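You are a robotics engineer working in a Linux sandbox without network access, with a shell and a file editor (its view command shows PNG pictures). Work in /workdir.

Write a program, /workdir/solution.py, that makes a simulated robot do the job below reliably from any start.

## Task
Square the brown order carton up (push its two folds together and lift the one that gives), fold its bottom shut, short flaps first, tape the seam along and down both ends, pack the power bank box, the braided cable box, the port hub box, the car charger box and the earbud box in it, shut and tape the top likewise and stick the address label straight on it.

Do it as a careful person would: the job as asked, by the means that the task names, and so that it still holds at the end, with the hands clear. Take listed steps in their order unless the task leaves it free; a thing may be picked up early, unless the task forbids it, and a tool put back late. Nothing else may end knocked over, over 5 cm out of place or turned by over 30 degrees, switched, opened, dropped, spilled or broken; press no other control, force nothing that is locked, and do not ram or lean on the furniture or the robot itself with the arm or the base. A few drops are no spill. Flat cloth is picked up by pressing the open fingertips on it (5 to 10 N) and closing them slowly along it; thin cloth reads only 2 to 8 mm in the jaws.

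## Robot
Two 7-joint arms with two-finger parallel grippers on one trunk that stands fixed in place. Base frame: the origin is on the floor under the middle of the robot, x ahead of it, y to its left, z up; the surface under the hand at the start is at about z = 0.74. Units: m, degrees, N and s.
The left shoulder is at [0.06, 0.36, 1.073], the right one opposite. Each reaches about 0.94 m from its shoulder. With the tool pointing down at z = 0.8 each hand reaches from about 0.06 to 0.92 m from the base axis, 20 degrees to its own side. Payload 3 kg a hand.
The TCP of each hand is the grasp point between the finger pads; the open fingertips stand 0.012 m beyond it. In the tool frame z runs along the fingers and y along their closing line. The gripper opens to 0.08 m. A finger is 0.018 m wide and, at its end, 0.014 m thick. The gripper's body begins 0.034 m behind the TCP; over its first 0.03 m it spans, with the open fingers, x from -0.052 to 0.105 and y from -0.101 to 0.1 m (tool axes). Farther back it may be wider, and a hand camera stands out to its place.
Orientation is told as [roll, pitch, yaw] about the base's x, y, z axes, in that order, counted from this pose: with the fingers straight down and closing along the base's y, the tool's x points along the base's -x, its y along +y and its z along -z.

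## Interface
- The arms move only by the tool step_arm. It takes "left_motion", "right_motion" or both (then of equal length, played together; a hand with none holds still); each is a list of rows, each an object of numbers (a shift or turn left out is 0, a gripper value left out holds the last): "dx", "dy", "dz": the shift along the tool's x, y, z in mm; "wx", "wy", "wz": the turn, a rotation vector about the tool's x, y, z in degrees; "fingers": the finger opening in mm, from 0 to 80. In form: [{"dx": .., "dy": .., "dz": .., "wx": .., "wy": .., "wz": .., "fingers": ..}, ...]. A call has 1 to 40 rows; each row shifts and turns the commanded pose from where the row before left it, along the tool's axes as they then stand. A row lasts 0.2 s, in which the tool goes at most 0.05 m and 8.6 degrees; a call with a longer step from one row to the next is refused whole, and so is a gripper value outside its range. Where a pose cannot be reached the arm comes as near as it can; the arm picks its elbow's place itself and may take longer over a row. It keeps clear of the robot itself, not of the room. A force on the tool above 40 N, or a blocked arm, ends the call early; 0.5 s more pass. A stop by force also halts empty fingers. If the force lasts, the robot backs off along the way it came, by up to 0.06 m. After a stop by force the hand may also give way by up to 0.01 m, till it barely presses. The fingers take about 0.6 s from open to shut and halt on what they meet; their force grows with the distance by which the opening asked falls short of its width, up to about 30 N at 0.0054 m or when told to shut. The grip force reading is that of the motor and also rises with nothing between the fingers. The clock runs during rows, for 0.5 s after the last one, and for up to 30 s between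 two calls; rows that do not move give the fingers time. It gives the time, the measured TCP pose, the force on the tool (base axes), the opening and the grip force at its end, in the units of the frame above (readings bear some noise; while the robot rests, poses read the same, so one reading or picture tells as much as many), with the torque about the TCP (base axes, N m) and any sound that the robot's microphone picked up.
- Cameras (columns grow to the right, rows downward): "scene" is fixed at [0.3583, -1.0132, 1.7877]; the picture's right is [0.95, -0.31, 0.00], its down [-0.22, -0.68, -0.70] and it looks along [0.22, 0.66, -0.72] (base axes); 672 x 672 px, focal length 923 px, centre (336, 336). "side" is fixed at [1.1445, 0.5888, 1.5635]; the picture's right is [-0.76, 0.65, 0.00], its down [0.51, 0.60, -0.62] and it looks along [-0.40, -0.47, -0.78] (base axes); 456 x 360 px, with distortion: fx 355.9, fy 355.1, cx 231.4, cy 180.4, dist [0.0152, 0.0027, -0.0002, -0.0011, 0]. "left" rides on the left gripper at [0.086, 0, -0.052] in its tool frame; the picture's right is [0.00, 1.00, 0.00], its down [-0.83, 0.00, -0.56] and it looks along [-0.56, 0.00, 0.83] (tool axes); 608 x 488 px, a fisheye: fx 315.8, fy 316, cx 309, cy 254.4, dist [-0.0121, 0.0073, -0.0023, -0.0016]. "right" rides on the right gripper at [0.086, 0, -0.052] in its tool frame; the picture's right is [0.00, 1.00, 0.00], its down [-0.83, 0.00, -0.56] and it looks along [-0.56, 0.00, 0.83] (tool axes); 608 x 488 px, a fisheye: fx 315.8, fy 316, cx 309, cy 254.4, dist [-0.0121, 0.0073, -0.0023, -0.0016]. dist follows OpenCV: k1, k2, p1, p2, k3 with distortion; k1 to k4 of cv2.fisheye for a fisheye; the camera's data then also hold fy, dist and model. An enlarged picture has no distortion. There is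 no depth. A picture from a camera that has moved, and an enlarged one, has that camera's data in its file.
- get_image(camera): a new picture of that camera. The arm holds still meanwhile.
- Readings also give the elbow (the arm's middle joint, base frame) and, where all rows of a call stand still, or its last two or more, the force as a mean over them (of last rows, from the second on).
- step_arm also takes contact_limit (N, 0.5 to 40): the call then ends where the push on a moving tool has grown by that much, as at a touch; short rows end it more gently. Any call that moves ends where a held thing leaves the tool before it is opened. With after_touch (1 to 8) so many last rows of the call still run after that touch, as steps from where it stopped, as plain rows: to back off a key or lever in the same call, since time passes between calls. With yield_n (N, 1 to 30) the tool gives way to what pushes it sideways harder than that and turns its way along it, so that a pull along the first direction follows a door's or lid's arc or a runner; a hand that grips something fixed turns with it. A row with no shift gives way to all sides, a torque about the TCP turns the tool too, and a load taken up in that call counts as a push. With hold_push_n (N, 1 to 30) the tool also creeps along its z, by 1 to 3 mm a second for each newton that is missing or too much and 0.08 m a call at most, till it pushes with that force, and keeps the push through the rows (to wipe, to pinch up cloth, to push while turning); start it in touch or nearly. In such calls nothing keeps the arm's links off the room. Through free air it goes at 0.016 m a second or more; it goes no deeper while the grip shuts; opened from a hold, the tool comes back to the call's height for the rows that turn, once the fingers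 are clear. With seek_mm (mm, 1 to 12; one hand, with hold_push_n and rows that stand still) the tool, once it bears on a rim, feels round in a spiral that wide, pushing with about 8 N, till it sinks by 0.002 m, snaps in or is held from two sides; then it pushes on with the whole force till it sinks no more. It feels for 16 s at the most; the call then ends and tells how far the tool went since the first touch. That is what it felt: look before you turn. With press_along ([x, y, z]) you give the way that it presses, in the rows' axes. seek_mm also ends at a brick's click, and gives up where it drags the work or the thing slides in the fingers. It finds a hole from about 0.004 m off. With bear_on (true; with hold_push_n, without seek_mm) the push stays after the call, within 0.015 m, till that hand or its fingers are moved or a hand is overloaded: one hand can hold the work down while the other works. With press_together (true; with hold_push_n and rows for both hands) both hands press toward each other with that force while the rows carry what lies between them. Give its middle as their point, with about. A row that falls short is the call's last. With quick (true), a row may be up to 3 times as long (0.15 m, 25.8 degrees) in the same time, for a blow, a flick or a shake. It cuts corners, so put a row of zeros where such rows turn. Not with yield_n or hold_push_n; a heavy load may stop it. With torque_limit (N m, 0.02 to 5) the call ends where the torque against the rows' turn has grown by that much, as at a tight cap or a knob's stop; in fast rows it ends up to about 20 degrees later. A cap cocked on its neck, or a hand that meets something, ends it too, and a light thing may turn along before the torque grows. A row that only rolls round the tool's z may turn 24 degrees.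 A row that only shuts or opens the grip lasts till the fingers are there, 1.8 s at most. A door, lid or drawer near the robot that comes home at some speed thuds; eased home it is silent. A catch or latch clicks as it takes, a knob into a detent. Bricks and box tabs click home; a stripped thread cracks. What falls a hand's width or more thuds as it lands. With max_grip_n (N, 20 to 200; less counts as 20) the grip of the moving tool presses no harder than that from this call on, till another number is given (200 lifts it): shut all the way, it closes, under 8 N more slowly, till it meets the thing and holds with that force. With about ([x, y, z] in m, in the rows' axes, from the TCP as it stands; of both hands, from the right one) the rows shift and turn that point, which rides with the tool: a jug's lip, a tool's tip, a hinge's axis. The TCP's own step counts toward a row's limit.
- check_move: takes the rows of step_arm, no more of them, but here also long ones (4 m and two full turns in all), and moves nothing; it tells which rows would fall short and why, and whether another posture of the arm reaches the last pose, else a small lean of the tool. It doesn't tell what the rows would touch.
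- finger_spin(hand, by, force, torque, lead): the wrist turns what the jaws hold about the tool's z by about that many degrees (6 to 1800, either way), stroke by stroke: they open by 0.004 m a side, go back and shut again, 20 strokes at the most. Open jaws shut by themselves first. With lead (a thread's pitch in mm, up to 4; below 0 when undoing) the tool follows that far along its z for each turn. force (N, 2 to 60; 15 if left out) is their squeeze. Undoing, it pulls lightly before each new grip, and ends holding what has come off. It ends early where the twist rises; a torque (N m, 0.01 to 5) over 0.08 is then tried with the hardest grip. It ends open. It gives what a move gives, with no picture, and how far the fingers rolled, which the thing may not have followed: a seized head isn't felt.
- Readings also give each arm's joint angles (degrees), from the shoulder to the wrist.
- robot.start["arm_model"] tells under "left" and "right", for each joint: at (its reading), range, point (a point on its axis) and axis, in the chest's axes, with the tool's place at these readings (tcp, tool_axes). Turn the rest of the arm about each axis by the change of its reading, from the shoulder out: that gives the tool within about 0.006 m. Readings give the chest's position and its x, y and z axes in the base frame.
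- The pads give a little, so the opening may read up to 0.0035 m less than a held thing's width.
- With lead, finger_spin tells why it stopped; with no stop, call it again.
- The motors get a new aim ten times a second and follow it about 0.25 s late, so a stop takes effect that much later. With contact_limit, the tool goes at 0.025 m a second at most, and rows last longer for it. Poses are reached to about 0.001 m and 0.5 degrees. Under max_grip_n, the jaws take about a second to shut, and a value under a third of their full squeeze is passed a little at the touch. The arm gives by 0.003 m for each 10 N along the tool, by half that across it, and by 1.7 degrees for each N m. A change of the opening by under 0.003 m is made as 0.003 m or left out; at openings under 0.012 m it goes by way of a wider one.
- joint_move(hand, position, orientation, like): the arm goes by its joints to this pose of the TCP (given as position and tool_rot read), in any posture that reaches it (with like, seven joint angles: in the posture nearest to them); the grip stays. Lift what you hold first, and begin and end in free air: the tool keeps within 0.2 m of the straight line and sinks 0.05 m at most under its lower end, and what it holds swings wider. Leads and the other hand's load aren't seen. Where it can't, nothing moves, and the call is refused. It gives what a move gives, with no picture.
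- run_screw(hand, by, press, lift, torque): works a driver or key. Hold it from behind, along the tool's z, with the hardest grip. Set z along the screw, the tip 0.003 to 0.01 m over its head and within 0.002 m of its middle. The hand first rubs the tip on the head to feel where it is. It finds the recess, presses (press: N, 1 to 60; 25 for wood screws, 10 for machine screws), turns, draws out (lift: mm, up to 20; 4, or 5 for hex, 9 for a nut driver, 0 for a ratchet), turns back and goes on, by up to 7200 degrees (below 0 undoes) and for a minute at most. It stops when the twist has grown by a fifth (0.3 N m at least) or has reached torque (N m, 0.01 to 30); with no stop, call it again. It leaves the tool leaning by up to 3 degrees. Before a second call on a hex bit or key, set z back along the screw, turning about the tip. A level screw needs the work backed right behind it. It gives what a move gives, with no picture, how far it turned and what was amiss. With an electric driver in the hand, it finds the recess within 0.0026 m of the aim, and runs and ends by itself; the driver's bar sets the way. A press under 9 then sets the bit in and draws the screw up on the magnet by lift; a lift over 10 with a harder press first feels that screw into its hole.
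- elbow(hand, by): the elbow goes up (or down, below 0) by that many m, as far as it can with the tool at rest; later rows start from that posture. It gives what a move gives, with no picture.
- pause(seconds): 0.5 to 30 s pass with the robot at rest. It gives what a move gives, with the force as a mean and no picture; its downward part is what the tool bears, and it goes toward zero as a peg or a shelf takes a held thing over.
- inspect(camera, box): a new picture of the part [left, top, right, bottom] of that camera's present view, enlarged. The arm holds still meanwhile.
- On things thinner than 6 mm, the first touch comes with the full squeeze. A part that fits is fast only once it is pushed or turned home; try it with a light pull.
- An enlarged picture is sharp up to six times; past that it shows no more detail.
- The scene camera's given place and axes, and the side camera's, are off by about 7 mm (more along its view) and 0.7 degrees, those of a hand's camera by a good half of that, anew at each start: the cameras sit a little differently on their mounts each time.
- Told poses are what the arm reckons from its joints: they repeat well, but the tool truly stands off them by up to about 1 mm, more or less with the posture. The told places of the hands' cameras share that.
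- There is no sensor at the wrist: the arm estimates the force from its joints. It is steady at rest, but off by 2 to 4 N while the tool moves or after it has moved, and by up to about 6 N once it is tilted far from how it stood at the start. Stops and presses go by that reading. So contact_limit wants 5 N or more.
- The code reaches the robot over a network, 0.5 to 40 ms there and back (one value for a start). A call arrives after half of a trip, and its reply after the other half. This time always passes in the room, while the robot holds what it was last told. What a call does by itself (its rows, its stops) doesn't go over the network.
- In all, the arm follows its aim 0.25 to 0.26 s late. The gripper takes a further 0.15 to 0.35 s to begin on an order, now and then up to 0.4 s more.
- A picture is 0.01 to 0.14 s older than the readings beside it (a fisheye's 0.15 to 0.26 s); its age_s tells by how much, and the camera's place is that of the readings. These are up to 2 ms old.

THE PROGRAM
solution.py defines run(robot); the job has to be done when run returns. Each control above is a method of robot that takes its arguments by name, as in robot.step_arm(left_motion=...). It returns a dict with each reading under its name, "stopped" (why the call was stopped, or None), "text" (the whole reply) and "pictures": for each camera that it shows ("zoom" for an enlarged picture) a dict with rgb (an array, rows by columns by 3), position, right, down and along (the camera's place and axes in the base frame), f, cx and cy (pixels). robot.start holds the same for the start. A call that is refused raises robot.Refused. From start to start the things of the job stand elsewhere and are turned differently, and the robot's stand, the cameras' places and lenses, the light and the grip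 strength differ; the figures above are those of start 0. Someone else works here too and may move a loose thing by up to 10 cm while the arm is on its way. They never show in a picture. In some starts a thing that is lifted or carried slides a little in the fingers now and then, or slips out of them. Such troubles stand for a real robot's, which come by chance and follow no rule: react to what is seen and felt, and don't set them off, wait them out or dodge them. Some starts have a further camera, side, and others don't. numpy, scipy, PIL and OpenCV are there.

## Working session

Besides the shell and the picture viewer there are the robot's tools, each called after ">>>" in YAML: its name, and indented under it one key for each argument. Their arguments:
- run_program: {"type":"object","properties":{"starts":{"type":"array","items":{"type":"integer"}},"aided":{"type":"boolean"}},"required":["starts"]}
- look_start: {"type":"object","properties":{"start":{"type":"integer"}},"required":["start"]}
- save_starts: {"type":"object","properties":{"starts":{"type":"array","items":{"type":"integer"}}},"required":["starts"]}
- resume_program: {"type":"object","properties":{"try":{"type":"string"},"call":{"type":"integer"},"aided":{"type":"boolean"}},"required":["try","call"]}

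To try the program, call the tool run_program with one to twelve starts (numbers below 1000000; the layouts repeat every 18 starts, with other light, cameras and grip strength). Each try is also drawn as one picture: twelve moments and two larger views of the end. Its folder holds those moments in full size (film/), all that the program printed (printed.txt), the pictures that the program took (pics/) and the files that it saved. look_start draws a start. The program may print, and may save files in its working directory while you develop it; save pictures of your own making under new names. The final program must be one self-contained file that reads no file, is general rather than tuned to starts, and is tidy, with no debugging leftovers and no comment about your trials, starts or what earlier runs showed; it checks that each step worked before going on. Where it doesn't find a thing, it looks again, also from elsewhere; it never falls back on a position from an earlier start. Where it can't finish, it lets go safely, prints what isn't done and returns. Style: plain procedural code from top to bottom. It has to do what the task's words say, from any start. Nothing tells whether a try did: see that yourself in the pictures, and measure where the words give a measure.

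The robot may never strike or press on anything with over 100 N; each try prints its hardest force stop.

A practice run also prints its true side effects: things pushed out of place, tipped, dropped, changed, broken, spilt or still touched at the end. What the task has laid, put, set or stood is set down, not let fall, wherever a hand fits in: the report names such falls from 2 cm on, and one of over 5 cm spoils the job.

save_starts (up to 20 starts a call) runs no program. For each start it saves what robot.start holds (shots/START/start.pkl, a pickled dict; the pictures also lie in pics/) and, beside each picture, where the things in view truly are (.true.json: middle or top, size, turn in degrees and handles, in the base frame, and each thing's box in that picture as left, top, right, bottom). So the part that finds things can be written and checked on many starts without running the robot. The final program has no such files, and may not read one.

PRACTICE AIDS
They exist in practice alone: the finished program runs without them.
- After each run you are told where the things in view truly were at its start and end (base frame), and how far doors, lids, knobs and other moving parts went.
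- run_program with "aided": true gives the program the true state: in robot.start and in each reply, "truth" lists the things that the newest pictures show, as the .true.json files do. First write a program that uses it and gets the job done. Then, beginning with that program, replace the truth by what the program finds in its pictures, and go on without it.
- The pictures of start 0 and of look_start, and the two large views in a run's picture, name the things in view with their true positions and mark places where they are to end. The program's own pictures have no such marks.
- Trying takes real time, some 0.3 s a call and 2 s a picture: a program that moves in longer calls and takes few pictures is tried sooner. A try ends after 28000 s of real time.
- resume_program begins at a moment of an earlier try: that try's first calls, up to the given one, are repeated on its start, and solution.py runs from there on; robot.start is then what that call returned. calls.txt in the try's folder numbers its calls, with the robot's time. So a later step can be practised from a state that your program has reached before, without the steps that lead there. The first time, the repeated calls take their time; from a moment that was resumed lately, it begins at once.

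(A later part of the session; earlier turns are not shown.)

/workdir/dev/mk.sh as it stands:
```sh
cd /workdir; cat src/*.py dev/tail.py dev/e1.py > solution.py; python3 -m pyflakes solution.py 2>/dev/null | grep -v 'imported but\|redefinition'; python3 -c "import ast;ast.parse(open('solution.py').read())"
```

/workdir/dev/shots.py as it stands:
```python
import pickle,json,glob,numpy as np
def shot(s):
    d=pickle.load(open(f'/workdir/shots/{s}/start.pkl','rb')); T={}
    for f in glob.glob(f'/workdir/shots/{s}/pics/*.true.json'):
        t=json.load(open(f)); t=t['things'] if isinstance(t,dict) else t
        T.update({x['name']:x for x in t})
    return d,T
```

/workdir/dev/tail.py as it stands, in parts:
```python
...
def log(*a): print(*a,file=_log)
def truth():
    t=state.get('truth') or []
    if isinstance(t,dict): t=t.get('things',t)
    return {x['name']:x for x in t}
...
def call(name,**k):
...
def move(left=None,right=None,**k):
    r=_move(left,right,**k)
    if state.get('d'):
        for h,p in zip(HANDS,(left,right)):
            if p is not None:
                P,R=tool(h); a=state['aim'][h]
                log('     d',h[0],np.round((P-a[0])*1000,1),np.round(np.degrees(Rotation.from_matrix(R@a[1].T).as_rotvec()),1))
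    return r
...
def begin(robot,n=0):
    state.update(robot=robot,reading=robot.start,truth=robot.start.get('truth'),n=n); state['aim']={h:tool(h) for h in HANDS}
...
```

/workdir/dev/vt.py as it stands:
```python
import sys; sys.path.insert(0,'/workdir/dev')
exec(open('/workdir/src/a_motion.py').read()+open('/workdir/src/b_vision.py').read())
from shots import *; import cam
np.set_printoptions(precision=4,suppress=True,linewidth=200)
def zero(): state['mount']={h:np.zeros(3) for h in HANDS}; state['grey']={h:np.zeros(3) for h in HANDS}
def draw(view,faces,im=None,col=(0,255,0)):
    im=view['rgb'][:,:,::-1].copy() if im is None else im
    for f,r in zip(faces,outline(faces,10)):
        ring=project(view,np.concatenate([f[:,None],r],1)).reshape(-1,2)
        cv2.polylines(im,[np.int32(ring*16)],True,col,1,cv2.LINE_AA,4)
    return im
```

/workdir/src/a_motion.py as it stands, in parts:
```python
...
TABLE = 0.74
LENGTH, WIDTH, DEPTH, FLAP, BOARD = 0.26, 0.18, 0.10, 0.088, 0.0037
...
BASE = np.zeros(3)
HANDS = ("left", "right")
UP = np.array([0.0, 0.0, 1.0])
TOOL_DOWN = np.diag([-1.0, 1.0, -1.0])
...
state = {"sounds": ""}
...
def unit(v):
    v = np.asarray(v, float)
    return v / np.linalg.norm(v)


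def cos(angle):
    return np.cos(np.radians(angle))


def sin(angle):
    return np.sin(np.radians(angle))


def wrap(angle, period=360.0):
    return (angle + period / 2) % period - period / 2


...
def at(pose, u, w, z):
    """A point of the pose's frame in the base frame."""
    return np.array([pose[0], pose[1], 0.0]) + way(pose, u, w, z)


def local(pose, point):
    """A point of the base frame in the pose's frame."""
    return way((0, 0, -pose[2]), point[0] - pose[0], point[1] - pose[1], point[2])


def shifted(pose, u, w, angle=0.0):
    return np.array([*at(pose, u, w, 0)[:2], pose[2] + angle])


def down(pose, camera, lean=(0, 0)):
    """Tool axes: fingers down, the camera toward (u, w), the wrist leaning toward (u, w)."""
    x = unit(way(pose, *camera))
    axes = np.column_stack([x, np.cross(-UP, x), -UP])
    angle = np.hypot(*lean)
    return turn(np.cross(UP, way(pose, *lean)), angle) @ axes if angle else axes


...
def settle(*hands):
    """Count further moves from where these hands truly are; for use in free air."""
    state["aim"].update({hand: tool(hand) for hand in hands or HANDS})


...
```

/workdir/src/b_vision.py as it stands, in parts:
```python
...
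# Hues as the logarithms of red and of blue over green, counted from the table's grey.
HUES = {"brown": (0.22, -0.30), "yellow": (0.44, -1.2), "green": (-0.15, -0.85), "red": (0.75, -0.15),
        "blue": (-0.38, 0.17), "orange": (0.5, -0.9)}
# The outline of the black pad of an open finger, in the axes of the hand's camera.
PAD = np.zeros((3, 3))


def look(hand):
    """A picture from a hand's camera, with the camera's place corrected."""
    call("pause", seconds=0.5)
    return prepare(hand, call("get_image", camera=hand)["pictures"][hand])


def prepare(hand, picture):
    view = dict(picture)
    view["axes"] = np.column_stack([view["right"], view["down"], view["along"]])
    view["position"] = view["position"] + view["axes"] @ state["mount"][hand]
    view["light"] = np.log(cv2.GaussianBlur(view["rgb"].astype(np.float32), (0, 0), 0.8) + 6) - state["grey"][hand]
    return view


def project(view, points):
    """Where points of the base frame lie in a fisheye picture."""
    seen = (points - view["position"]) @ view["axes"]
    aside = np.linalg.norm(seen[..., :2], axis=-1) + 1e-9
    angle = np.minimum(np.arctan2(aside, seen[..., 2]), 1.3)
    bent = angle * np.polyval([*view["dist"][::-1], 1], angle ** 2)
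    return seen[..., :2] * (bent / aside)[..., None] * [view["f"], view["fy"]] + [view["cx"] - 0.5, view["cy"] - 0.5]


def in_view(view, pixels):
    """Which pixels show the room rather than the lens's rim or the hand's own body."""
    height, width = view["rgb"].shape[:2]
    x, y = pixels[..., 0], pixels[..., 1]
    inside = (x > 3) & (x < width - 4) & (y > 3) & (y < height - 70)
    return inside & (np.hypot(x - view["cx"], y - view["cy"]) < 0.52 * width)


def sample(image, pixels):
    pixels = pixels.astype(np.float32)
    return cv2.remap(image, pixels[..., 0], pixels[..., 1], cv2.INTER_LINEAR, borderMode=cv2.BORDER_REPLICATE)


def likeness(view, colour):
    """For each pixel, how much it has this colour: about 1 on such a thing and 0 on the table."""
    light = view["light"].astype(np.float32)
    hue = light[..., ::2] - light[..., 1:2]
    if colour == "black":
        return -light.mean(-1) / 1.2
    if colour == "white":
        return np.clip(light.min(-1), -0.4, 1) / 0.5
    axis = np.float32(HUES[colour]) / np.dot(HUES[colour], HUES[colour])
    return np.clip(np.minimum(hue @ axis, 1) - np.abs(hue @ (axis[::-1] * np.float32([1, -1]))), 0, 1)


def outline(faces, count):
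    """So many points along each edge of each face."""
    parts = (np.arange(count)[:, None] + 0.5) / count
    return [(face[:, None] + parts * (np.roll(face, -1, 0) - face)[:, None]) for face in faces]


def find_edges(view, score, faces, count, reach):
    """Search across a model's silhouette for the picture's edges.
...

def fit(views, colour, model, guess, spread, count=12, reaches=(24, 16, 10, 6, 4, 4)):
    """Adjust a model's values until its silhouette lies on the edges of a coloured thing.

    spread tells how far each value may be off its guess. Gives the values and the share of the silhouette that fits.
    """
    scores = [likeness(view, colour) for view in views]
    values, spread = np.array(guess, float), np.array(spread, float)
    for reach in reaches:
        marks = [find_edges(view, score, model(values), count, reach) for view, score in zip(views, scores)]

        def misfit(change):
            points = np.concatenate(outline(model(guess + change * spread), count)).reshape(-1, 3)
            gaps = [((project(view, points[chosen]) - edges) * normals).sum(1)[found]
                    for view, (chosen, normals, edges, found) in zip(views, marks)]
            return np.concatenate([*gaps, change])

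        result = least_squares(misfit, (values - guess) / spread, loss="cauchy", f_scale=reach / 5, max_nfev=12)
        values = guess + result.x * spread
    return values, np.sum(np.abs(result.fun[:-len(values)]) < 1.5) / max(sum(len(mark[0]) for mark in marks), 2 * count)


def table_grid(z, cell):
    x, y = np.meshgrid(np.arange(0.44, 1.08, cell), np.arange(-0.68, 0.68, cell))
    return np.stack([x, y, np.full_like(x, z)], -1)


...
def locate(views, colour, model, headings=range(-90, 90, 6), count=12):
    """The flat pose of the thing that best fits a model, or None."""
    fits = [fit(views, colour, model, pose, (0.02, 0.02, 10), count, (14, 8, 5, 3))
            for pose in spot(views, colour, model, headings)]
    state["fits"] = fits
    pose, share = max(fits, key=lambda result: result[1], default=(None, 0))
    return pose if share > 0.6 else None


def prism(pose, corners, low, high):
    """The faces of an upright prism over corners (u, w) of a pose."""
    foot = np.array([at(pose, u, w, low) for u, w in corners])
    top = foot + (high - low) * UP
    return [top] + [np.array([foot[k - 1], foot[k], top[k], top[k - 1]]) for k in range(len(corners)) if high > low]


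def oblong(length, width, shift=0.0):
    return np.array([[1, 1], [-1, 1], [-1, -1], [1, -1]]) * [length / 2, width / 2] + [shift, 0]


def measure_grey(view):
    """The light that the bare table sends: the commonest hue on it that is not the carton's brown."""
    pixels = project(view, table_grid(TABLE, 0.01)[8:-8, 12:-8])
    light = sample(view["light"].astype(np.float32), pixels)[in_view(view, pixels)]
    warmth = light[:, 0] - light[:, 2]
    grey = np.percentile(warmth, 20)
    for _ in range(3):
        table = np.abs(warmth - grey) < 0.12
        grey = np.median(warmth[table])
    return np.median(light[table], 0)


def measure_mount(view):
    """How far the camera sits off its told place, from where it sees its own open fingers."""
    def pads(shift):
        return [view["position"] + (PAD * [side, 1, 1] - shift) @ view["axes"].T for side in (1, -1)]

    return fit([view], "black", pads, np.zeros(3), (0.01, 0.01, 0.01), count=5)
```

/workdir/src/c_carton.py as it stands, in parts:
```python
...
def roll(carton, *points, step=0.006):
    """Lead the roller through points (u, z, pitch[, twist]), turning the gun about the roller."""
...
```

```bash
cd /workdir && python3 - <<'E'
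s=open('src/b_vision.py').read()
s=s.replace("PAD = np.zeros((3, 3))","""PAD = np.array([[0.0512, 0.0310, 0.0945], [0.0417, 0.0326, 0.0982], [0.0381, 0.0405, 0.0961], [0.0387, 0.0454, 0.0937],
                [0.0407, 0.0539, 0.0889], [0.0476, 0.0526, 0.0863], [0.0554, 0.0433, 0.0870]])""")
open('src/b_vision.py','w').write(s)
E
cat > dev/vt1.py <<'E'
exec(open('/workdir/dev/vt.py').read())
import time
M=[];H={}; ims=[]
SZ={'power bank box':'yellow','braided cable box':'green','car charger box':'red','earbud box':'blue','port hub box':'white'}
for s in range(38):
    d,T=shot(s)
    for h in HANDS:
        zero(); v=prepare(h,d['pictures'][h]); state['grey'][h]=measure_grey(v); v=prepare(h,d['pictures'][h])
        t0=time.time(); m,sh=measure_mount(v); M.append([*m*1000,sh,time.time()-t0])
        if sh<.8: print(s,h,M[-1])
        for n in list(SZ)+['brown order carton','red tape gun']:
            if n not in T: continue
            t=T[n]; g=np.random.uniform(-.4,.4,(300,2))*t['size'][:2]
            P=np.array([at([*t['centre'][:2],t['yaw']],*x,t['foot_top_z'][1]) for x in g])
            if 'gun' in n: P=np.array([at([*t['centre'][:2],t['yaw']],.038+.045*cos(a),.012+.045*sin(a),.795) for a in range(0,360,3)])
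            uv=project(v,P)
            if not (in_view(v,uv).all() and uv[:,1].max()<335): continue
            L=sample(v['light'].astype(np.float32),uv[None])[0]; H.setdefault(n,[]).append(np.median(np.c_[L[:,::2]-L[:,1:2],L[:,1]],0))
            if 'gun' in n:
                uv=project(v,np.array([at([*t['centre'][:2],t['yaw']],.038+.02*cos(a),.012+.02*sin(a),.795) for a in range(0,360,3)]))
                L=sample(v['light'].astype(np.float32),uv[None])[0]; H.setdefault('gunred',[]).append(np.median(np.c_[L[:,::2]-L[:,1:2],L[:,1]],0))
M=np.array(M); k=M[:,3]>.7; print(k.sum(),M[k].mean(0),M[k].std(0),np.linalg.norm(M[k,:3]-M[k,:3].mean(0),axis=1).round(1))
np.set_printoptions(precision=2)
for n,v in H.items(): v=np.array(v); print(n,len(v),np.percentile(v,5,0),np.median(v,0),np.percentile(v,95,0))
E
python3 dev/vt1.py
```

```text
0 left [np.float64(1.5880639252867832), np.float64(6.10884789850479), np.float64(-14.223535985870376), np.float64(0.7142857142857143), 0.05398392677307129]
0 right [np.float64(-1.8910792790262352), np.float64(5.9360525566149205), np.float64(5.376523799377314), np.float64(0.7714285714285715), 0.03703570365905762]
1 right [np.float64(0.255897318093411), np.float64(-1.1725191209724029), np.float64(-0.5711152175462555), np.float64(0.676923076923077), 0.033635854721069336]
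2 right [np.float64(2.0769481627465076), np.float64(2.343950522584466), np.float64(-0.9723177625833925), np.float64(0.6857142857142857), 0.03215384483337402]
3 left [np.float64(-3.0195619737007426), np.float64(-1.0047481615409324), np.float64(-11.391799455970364), np.float64(0.7571428571428571), 0.034381866455078125]
3 right [np.float64(2.5778513428760097), np.float64(-3.246604861776566), np.float64(-10.291140871106057), np.float64(0.7714285714285715), 0.03207039833068848]
4 left [np.float64(-5.505963473798153), np.float64(-1.0130860167303706), np.float64(-6.408369232125613), np.float64(0.6428571428571429), 0.03678631782531738]
4 right [np.float64(0.07241626580563823), np.float64(-0.6571318035931204), np.float64(-6.593526464470207), np.float64(0.6714285714285714), 0.031205415725708008]
5 left [np.float64(-2.6927030462312938), np.float64(3.691915625679327), np.float64(-0.7405031228587255), np.float64(0.7285714285714285), 0.03676033020019531]
5 right [np.float64(-0.7342793154179454), np.float64(3.28106531028424), np.float64(-4.250749579905563), np.float64(0.6857142857142857), 0.03179931640625]
6 right [np.float64(1.0610155616551848), np.float64(1.9965296949232847), np.float64(-0.9754801277083068), np.float64(0.7), 0.037735939025878906]
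7 left [np.float64(1.0906584230040444), np.float64(-0.21454942327375182), np.float64(-7.981446277022429), np.float64(0.7285714285714285), 0.03995108604431152]
7 right [np.float64(-4.453450809371578), np.float64(0.38279263895667287), np.float64(3.136450162714432), np.float64(0.7142857142857143), 0.03322911262512207]
8 left [np.float64(-4.139100660506668), np.float64(3.020752813816854), np.float64(-2.399659143443482), np.float64(0.7714285714285715), 0.04125523567199707]
9 right [np.float64(1.47989654338559), np.float64(-1.9314601335281156), np.float64(-5.106674182253657), np.float64(0.7285714285714285), 0.03723025321960449]
10 left [np.float64(-0.0372572110536501), np.float64(0.5130570803450479), np.float64(-4.127239288160502), np.float64(0.7857142857142857), 0.0345766544342041]
10 right [np.float64(1.993310586316323), np.float64(2.012643562663747), np.float64(-0.5827056411224258), np.float64(0.7285714285714285), 0.03298592567443848]
11 left [np.float64(2.498692635464775), np.float64(0.28671004424266416), np.float64(-4.111996838922584), np.float64(0.7571428571428571), 0.0356297492980957]
11 right [np.float64(0.45253382604005266), np.float64(3.0782405857858013), np.float64(3.033914124254361), np.float64(0.7714285714285715), 0.031583547592163086]
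12 left [np.float64(-0.2643912302251411), np.float64(3.739263251917396), np.float64(-2.172976214648019), np.float64(0.7857142857142857), 0.03477215766906738]
12 right [np.float64(1.4502524937609589), np.float64(0.2970782769701307), np.float64(-8.239501269149416), np.float64(0.7285714285714285), 0.0458073616027832]
13 left [np.float64(0.7741052556470935), np.float64(-2.293908747754628), np.float64(-9.151732943936326), np.float64(0.7142857142857143), 0.03494858741760254]
13 right [np.float64(0.7802522005011386), np.float64(1.7827245806779757), np.float64(-5.945091291313764), np.float64(0.7428571428571429), 0.03387618064880371]
14 right [np.float64(-2.3130384187150472), np.float64(-2.0379815858128296), np.float64(0.8189060618474086), np.float64(0.7543859649122807), 0.032183170318603516]
15 left [np.float64(1.3448026166594798), np.float64(-1.0894301922907785), np.float64(-12.124971928517844), np.float64(0.7857142857142857), 0.0347902774810791]
15 right [np.float64(-1.771197601855735), np.float64(6.281847215930059), np.float64(-1.3107418016823036), np.float64(0.7857142857142857), 0.03345227241516113]
16 left [np.float64(5.056381165447862), np.float64(1.9851260644601987), np.float64(-13.866186068310618), np.float64(0.7571428571428571), 0.03794145584106445]
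17 right [np.float64(1.292482993188079), np.float64(2.762512390982817), np.float64(-8.910053833844135), np.float64(0.7714285714285715), 0.03357863426208496]
18 left [np.float64(-0.2865058212638209), np.float64(0.4487245100182848), np.float64(-1.8592205290841262), np.float64(0.7857142857142857), 0.03602170944213867]
18 right [np.float64(1.2353903783431421), np.float64(1.7870251283022116), np.float64(-12.099430015814505), np.float64(0.7714285714285715), 0.036113739013671875]
19 left [np.float64(1.5002853990409943), np.float64(-0.5520891715005564), np.float64(4.061455175062288), np.float64(0.7894736842105263), 0.03710126876831055]
19 right [np.float64(-3.5721093304562586), np.float64(-1.5996936531687136), np.float64(-4.078726413267188), np.float64(0.22857142857142856), 0.0400698184967041]
20 right [np.float64(-0.3081396006798188), np.float64(1.8739776457728716), np.float64(-8.627648540835974), np.float64(0.6285714285714286), 0.0375208854675293]
21 right [np.float64(-2.467900708659773), np.float64(-1.0284134651406358), np.float64(-6.662752615279679), np.float64(0.7857142857142857), 0.03527712821960449]
22 left [np.float64(4.10316219647876), np.float64(5.407128207897398), np.float64(-4.046002271139766), np.float64(0.7571428571428571), 0.041773080825805664]
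22 right [np.float64(0.5485000554244532), np.float64(-6.529975293173951), np.float64(-11.13750044752512), np.float64(0.6521739130434783), 0.035672903060913086]
23 right [np.float64(2.4256835906290406), np.float64(4.480295457713125), np.float64(-5.462323809157013), np.float64(0.6571428571428571), 0.039179086685180664]
24 left [np.float64(5.7927732330329), np.float64(4.685943312355123), np.float64(-12.006283620665588), np.float64(0.5857142857142857), 0.04272150993347168]
24 right [np.float64(0.4931184577510841), np.float64(1.732518063345804), np.float64(-5.1876271779662915), np.float64(0.7), 0.03475141525268555]
25 right [np.float64(-0.1136224646557822), np.float64(-4.847675321772342), np.float64(-6.060073587590637), np.float64(0.7758620689655172), 0.03457355499267578]
26 left [np.float64(1.3019276167974445), np.float64(0.21526405267921336), np.float64(-6.552671237167028), np.float64(0.6857142857142857), 0.03548145294189453]
27 left [np.float64(0.03812140157214124), np.float64(-0.09781563422027233), np.float64(-9.3420823946982), np.float64(0.7571428571428571), 0.035823822021484375]
27 right [np.float64(-1.4252979270362989), np.float64(-2.880644208194166), np.float64(-14.661042252987722), np.float64(0.6571428571428571), 0.03250598907470703]
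28 left [np.float64(-0.8599472878692982), np.float64(-0.9280492550218792), np.float64(-5.236774920517257), np.float64(0.7142857142857143), 0.034343719482421875]
28 right [np.float64(-2.674434328426557), np.float64(3.2441059307195887), np.float64(-10.336910209860525), np.float64(0.7857142857142857), 0.03288435935974121]
29 left [np.float64(2.6601242761360404), np.float64(-2.409602989268708), np.float64(-3.471197206709677), np.float64(0.6417910447761194), 0.03701663017272949]
29 right [np.float64(0.6120745175034642), np.float64(2.328288805309138), np.float64(-7.838509305028796), np.float64(0.7571428571428571), 0.03266000747680664]
30 right [np.float64(3.3098741397995646), np.float64(-2.6688590817703304), np.float64(-4.685774213231752), np.float64(0.6666666666666666), 0.032265424728393555]
31 right [np.float64(0.8010785329176492), np.float64(1.4978821455687275), np.float64(-7.409416202155857), np.float64(0.6428571428571429), 0.03436088562011719]
32 left [np.float64(2.516383907133713), np.float64(-1.048833835228638), np.float64(-2.252036817311072), np.float64(0.7428571428571429), 0.03358721733093262]
32 right [np.float64(-0.24000456232223133), np.float64(3.412567511410492), np.float64(-7.438534557410902), np.float64(0.6), 0.03392457962036133]
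33 left [np.float64(-3.055718170989158), np.float64(4.313221992601616), np.float64(-9.576313025900024), np.float64(0.7142857142857143), 0.036911725997924805]
34 left [np.float64(-0.25153758411436883), np.float64(0.8181780289406784), np.float64(-11.237773035866661), np.float64(0.7285714285714285), 0.03285789489746094]
35 right [np.float64(-2.161033435791183), np.float64(0.8557690843755797), np.float64(-0.11578080618132203), np.float64(0.6857142857142857), 0.03177475929260254]
36 left [np.float64(5.845721604055951), np.float64(-0.8802748908724277), np.float64(-5.120649521295825), np.float64(0.7), 0.03877449035644531]
56 [ 0.0247  0.9274 -4.6398  0.7786  0.0354] [2.0511 2.5762 5.1092 0.038  0.0039] [11.  11.4  5.   3.3  7.7  7.5  5.5  8.7  3.7  9.   5.2  8.1  3.1  3.2  0.7  4.6  2.6  8.   3.8  3.9  5.6  1.7  1.8  6.6  7.9  6.6 10.6  2.2  6.5  4.8  2.8  7.6  8.9  2.6  5.2  3.8  6.1  5.8  2.6
  5.9  3.7  4.8  2.1  6.7  3.5  7.6 10.8  4.   6.7  8.5  6.6  0.7  7.9  4.5  2.1  4.2]
car charger box 36 [ 0.64 -0.19 -0.52] [ 0.72 -0.18 -0.4 ] [ 0.76 -0.16 -0.31]
earbud box 50 [-0.38  0.17  0.1 ] [-0.36  0.17  0.24] [-0.34  0.18  0.3 ]
brown order carton 61 [ 0.21 -0.29 -0.18] [ 0.22 -0.29 -0.05] [ 0.23 -0.28  0.02]
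power bank box 23 [ 0.21 -0.9   0.05] [ 0.22 -0.86  0.11] [ 0.23 -0.73  0.24]
port hub box 34 [-0.02 -0.01  0.36] [-0.01 -0.    0.44] [0.01 0.01 0.48]
red tape gun 23 [ 0.4  -0.7  -0.21] [ 0.42 -0.65 -0.15] [ 0.43 -0.6  -0.08]
gunred 23 [ 0.9  -0.08 -0.78] [ 0.98 -0.06 -0.68] [ 1.05 -0.04 -0.58]
braided cable box 14 [-0.16 -0.94  0.  ] [-0.15 -0.82  0.09] [-0.13 -0.71  0.22]
```

```bash
cd /workdir && python3 - <<'E'
s=open('src/b_vision.py').read()
s=s.replace('''HUES = {"brown": (0.22, -0.30), "yellow": (0.44, -1.2), "green": (-0.15, -0.85), "red": (0.75, -0.15),
        "blue": (-0.38, 0.17), "orange": (0.5, -0.9)}''','''HUES = {"brown": (0.22, -0.29), "yellow": (0.22, -0.86), "green": (-0.15, -0.82), "red": (0.75, -0.13),
        "blue": (-0.36, 0.17), "orange": (0.42, -0.65)}''')
open('src/b_vision.py','w').write(s)
E
cat > dev/vt2.py <<'E'
exec(open('/workdir/dev/vt.py').read())
SZ={'power bank box':'yellow','braided cable box':'green','car charger box':'red','earbud box':'blue'}
np.set_printoptions(precision=2)
ims=[]; rows=[]
for s in range(38):
    d,T=shot(s)
    for h in HANDS:
        zero(); v=prepare(h,d['pictures'][h]); state['grey'][h]=measure_grey(v); v=prepare(h,d['pictures'][h])
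        m,sh=measure_mount(v)
        if len(ims)<8 and s in(0,3,4,10):
            im=draw(v,[v["position"] + (PAD * [side, 1, 1] - m) @ v["axes"].T for side in (1, -1)])
            ims.append(cv2.resize(np.hstack([im[310:440,110:220],im[310:440,400:510]]),None,fx=2,fy=2,interpolation=cv2.INTER_CUBIC))
        if sh<.62: continue
        # true camera by fitting known things
        def faces():
            F={}
            for n,c in SZ.items():
                if n in T: t=T[n]; F[c]=prism([*t['centre'][:2],t['yaw']],oblong(*t['size'][:2]),TABLE,TABLE+t['size'][2])
            t=T['brown order carton']; F['brown']=prism([*t['centre'][:2],t['yaw']],oblong(.44,.278,.09),TABLE,TABLE+.007)
            return F
        F=faces()
        if not all(in_view(v,project(v,F[c][0])).all() for c in('red','blue','yellow','green') if c in F) or len(F)<5: continue
        x=np.zeros(6)
        for reach in(14,8,5,3,3):
            def V(x): w=dict(v); w['position']=v['position']+v['axes']@x[:3]/1000; w['axes']=v['axes']@Rotation.from_rotvec(np.radians(x[3:])).as_matrix(); return w
            mk={c:find_edges(V(x),likeness(v,c),F[c],20 if c=='brown' else 8,reach) for c in F}
            P={c:np.concatenate(outline(F[c],20 if c=='brown' else 8)).reshape(-1,3) for c in F}
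            x=least_squares(lambda x:np.concatenate([((project(V(x),P[c][k])-e)*n).sum(1)[f] for c,(k,n,e,f) in mk.items()]+[x[3:]*4]),x,loss='cauchy',f_scale=reach/4).x
        rows.append([*m*1000,*x]); print(s,h,m*1000,x,sh.round(2))
rows=np.array(rows); D=rows[:,:3]-rows[:,3:6]; print('diff',D.mean(0),D.std(0),'raw',rows[:,3:].mean(0),rows[:,3:].std(0))
cv2.imwrite('v/a.png',np.vstack([np.hstack(ims[:4]),np.hstack(ims[4:])]))
E
python3 dev/vt2.py
```

```text
0 left [  1.59   6.11 -14.22] [ -1.55   6.55 -10.97  -0.19   0.65   0.04] 0.71
3 left [ -3.02  -1.   -11.39] [-5.9   2.03 -6.07  1.01  0.56  0.01] 0.76
4 left [-5.51 -1.01 -6.41] [-8.04 -2.29 -1.61 -0.27  0.09 -0.28] 0.64
5 left [-2.69  3.69 -0.74] [-6.33  2.57  1.93  0.05  0.31 -0.44] 0.73
6 left [1.89 1.88 3.81] [-2.28  2.69  9.08 -0.07  0.86 -0.06] 0.81
7 left [ 1.09 -0.21 -7.98] [-0.72 -2.86 -1.82 -0.53  0.06  0.04] 0.73
8 left [-4.14  3.02 -2.4 ] [-4.61  1.28  6.33 -0.42  0.31  0.23] 0.77
9 left [-1.22 -0.46 -2.17] [-4.72  1.8  -0.3   0.53  0.5   0.52] 0.8
10 left [-0.04  0.51 -4.13] [ 3.26 -0.34  4.88 -0.33 -0.46 -0.16] 0.79
11 left [ 2.5   0.29 -4.11] [ 3.27 -0.18  0.93  0.18 -0.28  0.52] 0.76
11 right [0.45 3.08 3.03] [-5.24  7.79  8.34  0.74  0.36  0.31] 0.77
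12 left [-0.26  3.74 -2.17] [-2.85  3.12  2.79  0.09  0.57  0.44] 0.79
13 left [ 0.77 -2.29 -9.15] [-4.07 -3.44 -5.54  0.15  0.82 -0.36] 0.71
14 left [ 0.55 -0.74 -5.18] [-4.16 -1.69 -0.2   0.03  0.9  -0.26] 0.81
15 left [  1.34  -1.09 -12.12] [-2.5  -0.61 -9.5   0.42  0.67  0.34] 0.79
15 right [-1.77  6.28 -1.31] [-6.54  9.47  5.56  0.47  0.81  0.64] 0.79
16 left [  5.06   1.99 -13.87] [ 1.69  1.16 -8.96 -0.05  0.64  0.56] 0.76
17 left [-0.36  3.62  1.28] [-2.69  3.43  6.5  -0.09  0.28  0.06] 0.8
18 left [-0.29  0.45 -1.86] [-3.5   0.34  3.19 -0.08  0.51  0.06] 0.79
19 left [ 1.5  -0.55  4.06] [-1.71 -1.57 10.98  0.13  0.37 -0.11] 0.79
20 left [ 1.45  2.45 -6.15] [-1.47  5.47 -4.9   0.63  0.54 -0.07] 0.81
21 left [-2.87  0.5  -8.89] [-5.38  1.96 -2.97  0.4   0.18  0.08] 0.86Traceback (most recent call last):
  File "/workdir/dev/vt2.py", line 21, in <module>
    F=faces()
  File "/workdir/dev/vt2.py", line 19, in faces
    t=T['brown order carton']; F['brown']=prism([*t['centre'][:2],t['yaw']],oblong(.44,.278,.09),TABLE,TABLE+.007)
      ~^^^^^^^^^^^^^^^^^^^^^^
KeyError: 'brown order carton'
```

View /workdir/v/a.png

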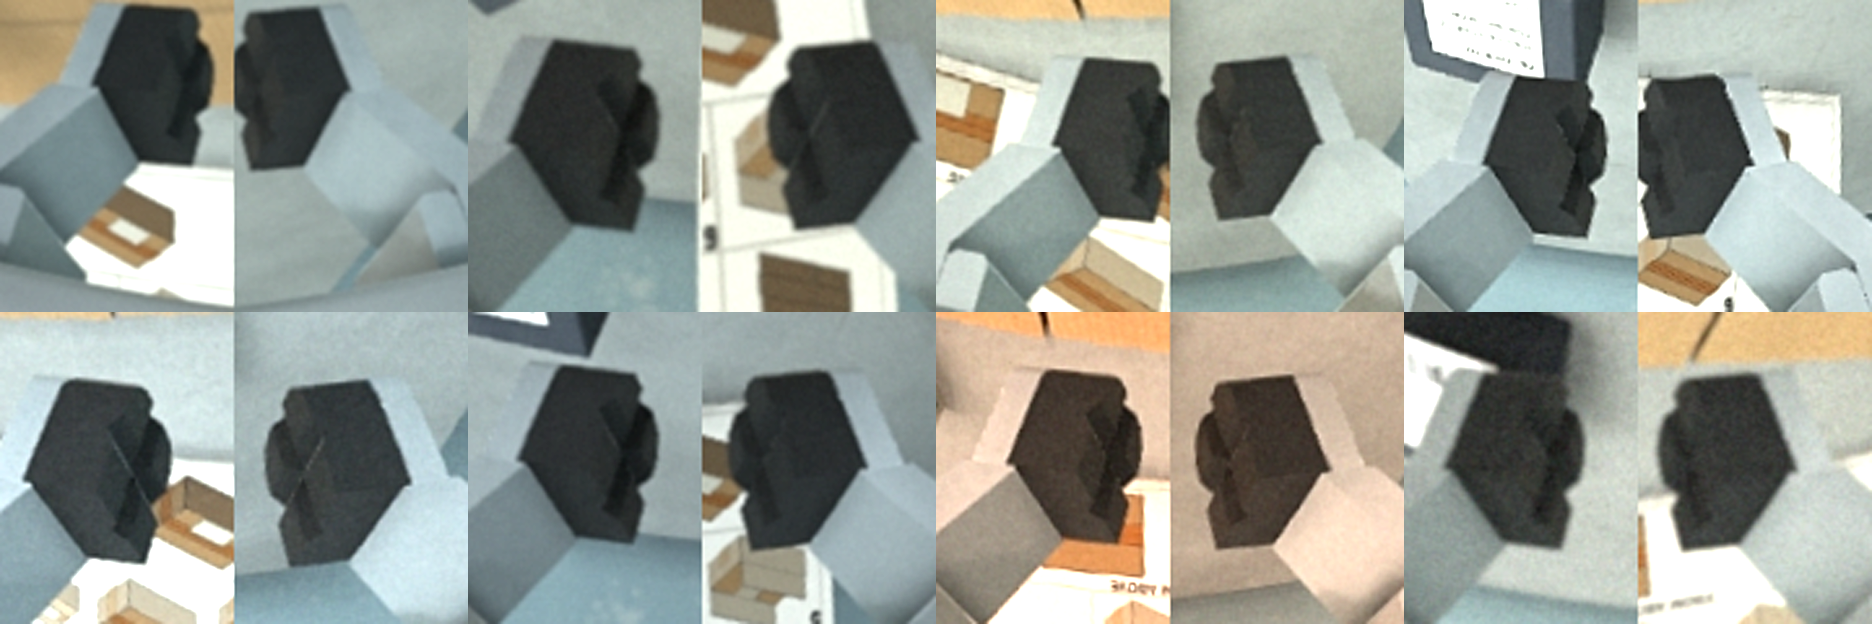

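```bash
cd /workdir && cat > dev/vt3.py <<'E'
exec(open('/workdir/dev/vt.py').read())
names=['power bank box','braided cable box','port hub box','car charger box','earbud box']
for s in range(12):
    T={}
    for k in(s,s+18,s+36):
        if k<38: T.update(shot(k)[1])
    P={n:(np.array([*T[n]['centre'][:2],wrap(T[n]['yaw'],180)]),T[n]['size']) for n in names if n in T}
    o=f'{s:2d} '
    for i,n in enumerate(names):
        if n not in P: continue
        p,sz=P[n]; cl=[]
        for side in(1,-1):
            c=.06
            for m in names[i+1:]:
                if m not in P: continue
                for d in np.arange(0,.06,.001):
                    if any((np.abs(local(P[m][0],at(p,u,side*(sz[1]/2+d),0))[:2])<np.array(P[m][1][:2])/2).all() for u in(-.012,0,.012)): c=min(c,d); break
            cl.append(int(c*1000))
        o+=f"{n[:3]}({p[0]:.2f},{p[1]:.2f},{p[2]:3.0f}){cl if min(cl)<40 else ''} "
    f=T.get('label feeder'); print(o,'feed',f and (f['centre'][:2],f['yaw']+90))
E
python3 dev/vt3.py; grep -h "carton \[" runs/066_start1/log.txt runs/066_start11/log.txt runs/074_start11/log.txt| cut -c1-120; grep -h "open_tube\|stand_tube" runs/066_start1/log.txt runs/066_start11/log.txt | cut -c1-170
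```

```text
 0 pow(0.85,0.30, -2) bra(0.84,0.41,-23) por(0.83,-0.25,-11) car(0.64,0.38,-18) ear(0.65,0.29, 13)  feed None
 1 pow(0.84,0.28, -4) bra(0.86,0.40, 12) por(0.88,-0.19,  2) car(0.60,0.37,-12) ear(0.69,0.29, -1)  feed None
 2 pow(0.86,0.28,  3) bra(0.85,0.41,-32) por(0.91,-0.26,  9) car(0.66,0.37,-11) ear(0.63,0.26, 26)  feed None
 3 pow(0.82,0.28, -3) bra(0.88,0.40, 11) por(0.78,-0.25, -1) car(0.68,0.39,-25) ear(0.65,0.27,  9)  feed None
 4 pow(0.82,0.29, -7) bra(0.85,0.42, 11) por(0.81,-0.27,-25) car(0.68,0.41, 27) ear(0.69,0.28, -3)  feed None
 5 pow(0.81,0.29,  0) bra(0.83,0.40,  1) por(0.92,-0.28,  7) car(0.68,0.38,-25) ear(0.66,0.28, -2)  feed None
 6 pow(0.86,0.28,-10) bra(0.84,0.40, 21) por(0.92,-0.22, 22) car(0.67,0.35, -7)[60, 31] ear(0.64,0.27,  8)  feed None
 7 pow(0.82,0.28, -7) bra(0.85,0.40,-12) por(0.80,-0.30,  9) car(0.66,0.41, -2) ear(0.69,0.27, -2)  feed None
 8 pow(0.83,0.28, 12) bra(0.85,0.41, -3) por(0.81,-0.29,-18) car(0.67,0.40,  6) ear(0.65,0.29,-28)  feed None
 9 pow(0.85,0.27, -6) bra(0.84,0.42, 19) por(0.90,-0.25, 18) car(0.62,0.39,-16) ear(0.66,0.29, 16)  feed None
10 pow(0.83,0.28,  3)[33, 60] bra(0.86,0.37,  5) por(0.88,-0.16, -7) car(0.69,0.39,  9) ear(0.69,0.27,-19)  feed None
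11 pow(0.82,0.28,  1)[33, 60] bra(0.83,0.37, -1) por(0.81,-0.28,  1) car(0.68,0.37, -2)[60, 36] ear(0.69,0.28,  2)  feed None
  carton [  0.669  -0.042 -30.   ] lW=89 I=[0.669, -0.042, 0.926] y-30.0
  carton [  0.669  -0.04  -30.   ] bB=-38 fB=-38 lW=88 I=[0.669, -0.04, 0.926] y-30.0
  carton [  0.667  -0.039 -31.   ] bB=-38 fB=-38 lB=61 lW=88 rB=57 I=[0.667, -0.039, 0.926] y-31.0
  carton [  0.664  -0.035 -30.   ] bB=52 fB=53 lB=89 lW=88 rB=89 I=[0.664, -0.035, 0.926] y-30.0
  carton [  0.664  -0.035 -30.   ] bB=90 fB=90 lB=90 lW=88 rB=90 I=[0.664, -0.035, 0.926] y-30.0
  carton [  0.666  -0.035 -30.   ] bB=90 fB=90 lB=90 lW=88 rB=90 I=[0.666, -0.035, 0.926] y-30.0
  carton [  0.673  -0.045 -30.   ] bB=90 bT=1 fB=90 fT=1 lB=90 I=[0.673, -0.045, 0.748] y150.0
  carton [  0.669  -0.042 -30.   ] fT=1 lW=89 I=[0.669, -0.042, 0.926] y-30.0
  carton [  0.668  -0.042 -30.   ] bB=-39 bT=1 fB=-38 lW=89 I=[0.668, -0.042, 0.926] y-30.0
  carton [  0.666  -0.041 -31.   ] bB=-39 fB=-38 lB=62 lW=88 rB=58 I=[0.666, -0.041, 0.926] y-31.0
  carton [  0.665  -0.036 -31.   ] bB=52 fB=53 lB=89 lW=88 rB=89 I=[0.665, -0.036, 0.926] y-31.0
  carton [  0.665  -0.036 -31.   ] bB=90 fB=90 lB=90 lW=88 rB=90 I=[0.665, -0.036, 0.926] y-31.0
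  carton [  0.667  -0.036 -30.   ] bB=90 fB=90 lB=90 lW=88 rB=90 I=[0.667, -0.036, 0.926] y-30.0
  carton [  0.672  -0.045 -30.   ] bB=90 bT=1 fB=90 fT=1 lB=90 I=[0.672, -0.045, 0.748] y150.0
  carton [0.6654 0.028  1.    ] bB=90 bT=-38 fT=-38 lT=-15 rT=-40 I=[0.669, 0.028, 0.748] y-179.0
  carton [0.6614 0.028  1.    ] bB=90 bT=-38 fT=-38 lT=-15 rT=-40 I=[0.664, 0.028, 0.748] y-179.0
  carton [0.6614 0.028  1.    ] bB=90 bT=-38 fT=-38 lT=-15 rT=-40 I=[0.664, 0.028, 0.748] y-179.0
  carton [0.6594 0.04   1.    ] bB=90 bT=-38 fT=-30 lT=-15 rT=-40 I=[0.661, 0.041, 0.748] y-179.0
  carton [0.6594 0.04   1.    ] bB=90 bT=-38 fT=-30 lT=-15 rT=-40 I=[0.662, 0.041, 0.748] y-179.0
  carton [0.6594 0.04   1.    ] bB=90 bT=-37 fT=-30 lT=-15 rT=-40 I=[0.662, 0.041, 0.748] y-179.0
  carton [  0.6712  -0.046  -31.    ] bT=-37 fT=-30 lT=-15 lW=88 rB=90 rT=-13 I=[0.673, -0.046, 0.748] y149.0
#1 open_tube:210 t4 L(-3,1,-1)w60 R(-0,-0,1)w60 lW=2 I=[0.615, 0.107, 0.833] y-90.0
#2 open_tube:211 t5 L(-9,-2,13)w61 R(-0,-2,1)w60 lW=2 I=[0.615, 0.107, 0.833] y-90.0
#3 open_tube:213 t11 L(-1,9,0)w60 R(0,-10,3)w60 lW=40 I=[0.616, 0.108, 0.833] y-90.0
#4 open_tube:218 t20 L(-1,-2,2)w60 R(0,1,0)w60 lW=77 I=[0.615, -0.002, 0.84] y-90.0
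#5 open_tube:218 t22 L(-2,-3,4)w60 R(-0,2,2)w60 lW=49 I=[0.615, 0.004, 0.833] y-90.0
#6 open_tube:220 t25 L(-3,-0,2)w60 R(0,-2,1)w60 lW=48 I=[0.615, 0.004, 0.833] y-90.0
#8 stand_tube:230 t30 L(-5,-2,-2)w50 lW=48 I=[0.615, 0.004, 0.833] y-90.0
#9 stand_tube:231 t32 L(-6,-3,-3)w50 lW=48 I=[0.615, 0.004, 0.833] y-90.0
#10 stand_tube:232 t33 L(-6,-3,-3)w3 lW=49 I=[0.615, 0.004, 0.833] y-90.0
#11 stand_tube:235 t41 L(-2,-1,1)w3 lW=71 I=[0.645, 0.053, 0.928] y-50.0
#1 open_tube:210 t4 L(1,1,-0)w60 R(-2,-0,0)w60 lW=2 I=[0.685, 0.09, 0.833] y-90.0
#2 open_tube:211 t4 L(0,1,1)w60 R(-0,1,-1)w60 lW=2 I=[0.685, 0.09, 0.833] y-90.0
#3 open_tube:213 t11 L(1,8,1)w60 R(-1,-7,4)w60 lW=40 I=[0.685, 0.09, 0.833] y-90.0
#4 open_tube:218 t19 L(1,3,1)w60 R(0,-0,0)w60 lW=72 I=[0.685, -0.013, 0.833] y-90.0
#5 open_tube:218 t21 L(1,0,3)w60 R(-1,0,2)w60 lW=49 I=[0.685, -0.013, 0.833] y-90.0
#6 open_tube:220 t24 L(0,1,0)w60 R(-0,0,0)w60 lW=49 I=[0.685, -0.013, 0.833] y-90.0
#8 stand_tube:230 t28 L(1,-1,-1)w50 lW=49 I=[0.685, -0.013, 0.833] y-90.0
#9 stand_tube:231 t30 L(-1,-1,-1)w50 lW=49 I=[0.685, -0.013, 0.833] y-90.0
#10 stand_tube:232 t31 L(-2,-2,-0)w3 lW=49 I=[0.685, -0.013, 0.833] y-90.0
#11 stand_tube:235 t39 L(0,1,-0)w3 bB=-1 lW=71 I=[0.644, 0.052, 0.927] y-50.0
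```

```bash
cd /workdir && python3 - <<'E'
s=open('src/b_vision.py').read()
a=s.index('def look(hand)'); b=s.index('def project(')
s=s[:a]+'''def look(*hands):
    """Pictures from the hands' cameras, with the cameras' places and colours corrected."""
    call("pause", seconds=0.5)
    return [prepare(hand, call("get_image", camera=hand)["pictures"][hand]) for hand in hands]


def prepare(hand, picture):
    light = np.log(cv2.GaussianBlur(picture["rgb"].astype(np.float32), (0, 0), 0.8) + 6) - state["grey"][hand]
    axes = np.column_stack([picture["right"], picture["down"], picture["along"]])
    return remounted(dict(picture, hand=hand, light=np.float32(light), axes=axes), state["mount"][hand])


def remounted(view, mount):
    """The view of a camera that sits off by this shift and turn, in its own axes."""
    return dict(view, position=view["position"] + view["axes"] @ mount[:3],
                axes=view["axes"] @ Rotation.from_rotvec(mount[3:]).as_matrix())


'''+s[b:]
s=s.replace('light = view["light"].astype(np.float32)\n    hue','light = view["light"]\n    hue').replace('sample(view["light"].astype(np.float32), pixels)','sample(view["light"], pixels)')
a=s.index('def fit('); b=s.index('def table_grid(')
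s=s[:a]+'''def fit(scene, guess, spread, count=12, reaches=(24, 16, 10, 6, 4, 4)):
    """Adjust a scene's values until its silhouettes lie on the edges of coloured things.

    scene gives a list of (view, colour, faces) for values, and spread tells how far each may be off its guess.
    Gives the values and the share of the silhouettes that fits.
    """
    guess, spread = np.array(guess, float), np.array(spread, float)
    scores, values = [likeness(view, colour) for view, colour, _ in scene(guess)], guess
    for reach in reaches:
        marks = [find_edges(view, score, faces, count, reach) for (view, _, faces), score in zip(scene(values), scores)]

        def misfit(change):
            gaps = [change]
            for (view, _, faces), (chosen, normals, edges, found) in zip(scene(guess + change * spread), marks):
                points = np.concatenate(outline(faces, count)).reshape(-1, 3)[chosen]
                gaps.append(((project(view, points) - edges) * normals).sum(1)[found])
            return np.concatenate(gaps)

        result = least_squares(misfit, (values - guess) / spread, loss="cauchy", f_scale=reach / 5, max_nfev=8)
        values = guess + result.x * spread
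    fitting = np.sum(np.abs(result.fun[len(values):]) < 1.8)
    return values, fitting / max(sum(len(mark[0]) for mark in marks), 2 * count)


def fit_thing(views, colour, model, guess, spread=(0.02, 0.02, 10), **options):
    return fit(lambda values: [(view, colour, model(values)) for view in views], guess, spread, **options)


'''+s[b:]
s=s.replace("fit(views, colour, model, pose, (0.02, 0.02, 10), count, (14, 8, 5, 3))","fit_thing(views, colour, model, pose, count=count, reaches=(14, 8, 5, 3))")
a=s.index('def measure_mount(')
s=s[:a]+'''def measure_mounts(views, flat):
    """Find how the cameras sit, from how they see their own fingers and, from several sides, the flat carton."""
    def scene(values):
        sightings, carton = [], flat_faces(values[:3], values[3:5])
        for view in views:
            true = remounted(view, values[5:11] if view["hand"] == "left" else values[11:])
            pads = [view["position"] + PAD * [side, 1, 1] @ view["axes"].T for side in (1, -1)]
            sightings += [(true, "brown", carton), (true, "black", pads)]
        return sightings

    spread = [0.02, 0.02, 10, 0.004, 0.004] + [0.008, 0.008, 0.016, 0.012, 0.012, 0.012] * 2
    values, share = fit(scene, [*flat] + [0] * 14, spread, count=10)
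    state["fits"] = values
    return {"left": values[5:11], "right": values[11:]}, share


def flat_faces(flat, excess=(0, 0)):
    return prism(flat, oblong(LENGTH + WIDTH + excess[0], 2 * FLAP + DEPTH + excess[1], WIDTH / 2), TABLE, TABLE + 0.007)


def lying_faces(values):
    """The tube that lies on a long wall at a flat pose, opened to an angle."""
    half, lean, height = LENGTH / 2 + 0.002, WIDTH * cos(values[3]), WIDTH * sin(values[3]) + 2 * BOARD
    ring = [(-half, TABLE), (half, TABLE), (half + lean, TABLE + height), (lean - half, TABLE + height)]
    ends = [[at(values, u, side * (DEPTH / 2 + FLAP), z) for u, z in ring] for side in (1, -1)]
    return [np.array([ends[0][k - 1], ends[0][k], ends[1][k], ends[1][k - 1]]) for k in range(4)]


def standing_faces(values, rim):
    """The carton at a flat pose, with the angle of its corners and those of its far, left, near and right flaps."""
    half, side = LENGTH / 2 + 0.002, (WIDTH / 2 + 0.002) * np.array([cos(values[3]), sin(values[3])])
    corners = [(half, 0) - side, (half, 0) + side, (-half, 0) + side, (-half, 0) - side]
    faces = prism(values, corners, TABLE, rim)
    for k, angle in enumerate(values[4:]):
        first, second = faces[0][k], faces[0][(k + 1) % 4]
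        along = unit(second - first)
        flap = FLAP * (cos(angle) * UP + sin(angle) * np.cross(UP, along))
        first, second = first + 0.004 * along, second - 0.004 * along
        faces.append(np.array([first, second, second + flap, first + flap]))
    return faces


def gun_faces(gun, g=(0.125, 0.022, -0.0495, 0.754, 0.784, 0.082, 0.03, 0.038, 0.794)):
    """The gun's red parts: its handle and the hub of its roll."""
    hub = [(g[5] + g[7] * cos(angle), g[6] + g[7] * sin(angle)) for angle in range(0, 360, 30)]
    return prism(gun, oblong(g[0], g[1], g[2]), g[3], g[4]) + prism(gun, hub, g[8], g[8])


def label_faces(label, level=TABLE + 0.075):
    return prism(label, oblong(0.114, 0.076), level, level)
'''
open('src/b_vision.py','w').write(s)
s=open('dev/vt.py').read().replace("state['mount']={h:np.zeros(3)","state['mount']={h:np.zeros(6)"); open('dev/vt.py','w').write(s)
E
cat > dev/e1.py <<'E'
def main(robot):
    begin(robot); state['q']=1
    state['mount']={h:np.zeros(6) for h in HANDS}; state['grey']={h:np.zeros(3) for h in HANDS}
    H=lambda s:(np.array([.62,.28*s,1.16]),down(BASE,(-.3,s),(0,15*s)),80)
    move(H(1),H(-1)); look(*HANDS)
    t=truth()['brown order carton']; c=shifted([*t['centre'][:2],t['yaw']],.09,0); c[2]=0
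    for cam_,p in(((-1,0),(-.1,.16,1.04)),((0,1),(0,.16,1.04)),((1,0.2),(.08,.16,1.04))):
        move(*[(at(c,p[0],s*p[1],p[2]),down(c,(cam_[0],s*cam_[1]))) for s in(1,-1)]); look(*HANDS)
    move(H(1),H(-1))
    for h,s in zip(HANDS,(1,-1)):
        e=Rotation.from_matrix(H(s)[1]@TOOL_DOWN).as_euler('xyz',degrees=True)
        call('joint_move',hand=h,position=H(s)[0].tolist(),orientation=e.tolist(),like=[0,0,0,105,0,70,72*s])
    settle()
    move(right=(np.array([.66,-.44,.95]),down(BASE,(0,-1)),80)); look('right'); log(truth().get('red tape gun'))
    move(right=(np.array([.66,-.40,.95]),down(BASE,(-1,0)),80)); look('right'); log(truth().get('red tape gun'))
    move(right=(np.array([.66,-.34,.95]),down(BASE,(1,0)),80) if 0 else (np.array([.70,-.44,.97]),down(BASE,(0,-1),(-20,0)),80)); look('right'); log(truth().get('red tape gun'),truth().get('address label'))
    move(right=(np.array([.70,-.40,.97]),down(BASE,(1,0)),80)); look('right'); log(truth().get('red tape gun'),truth().get('address label'))
E
sh dev/mk.sh
```

```text
(no output)
```

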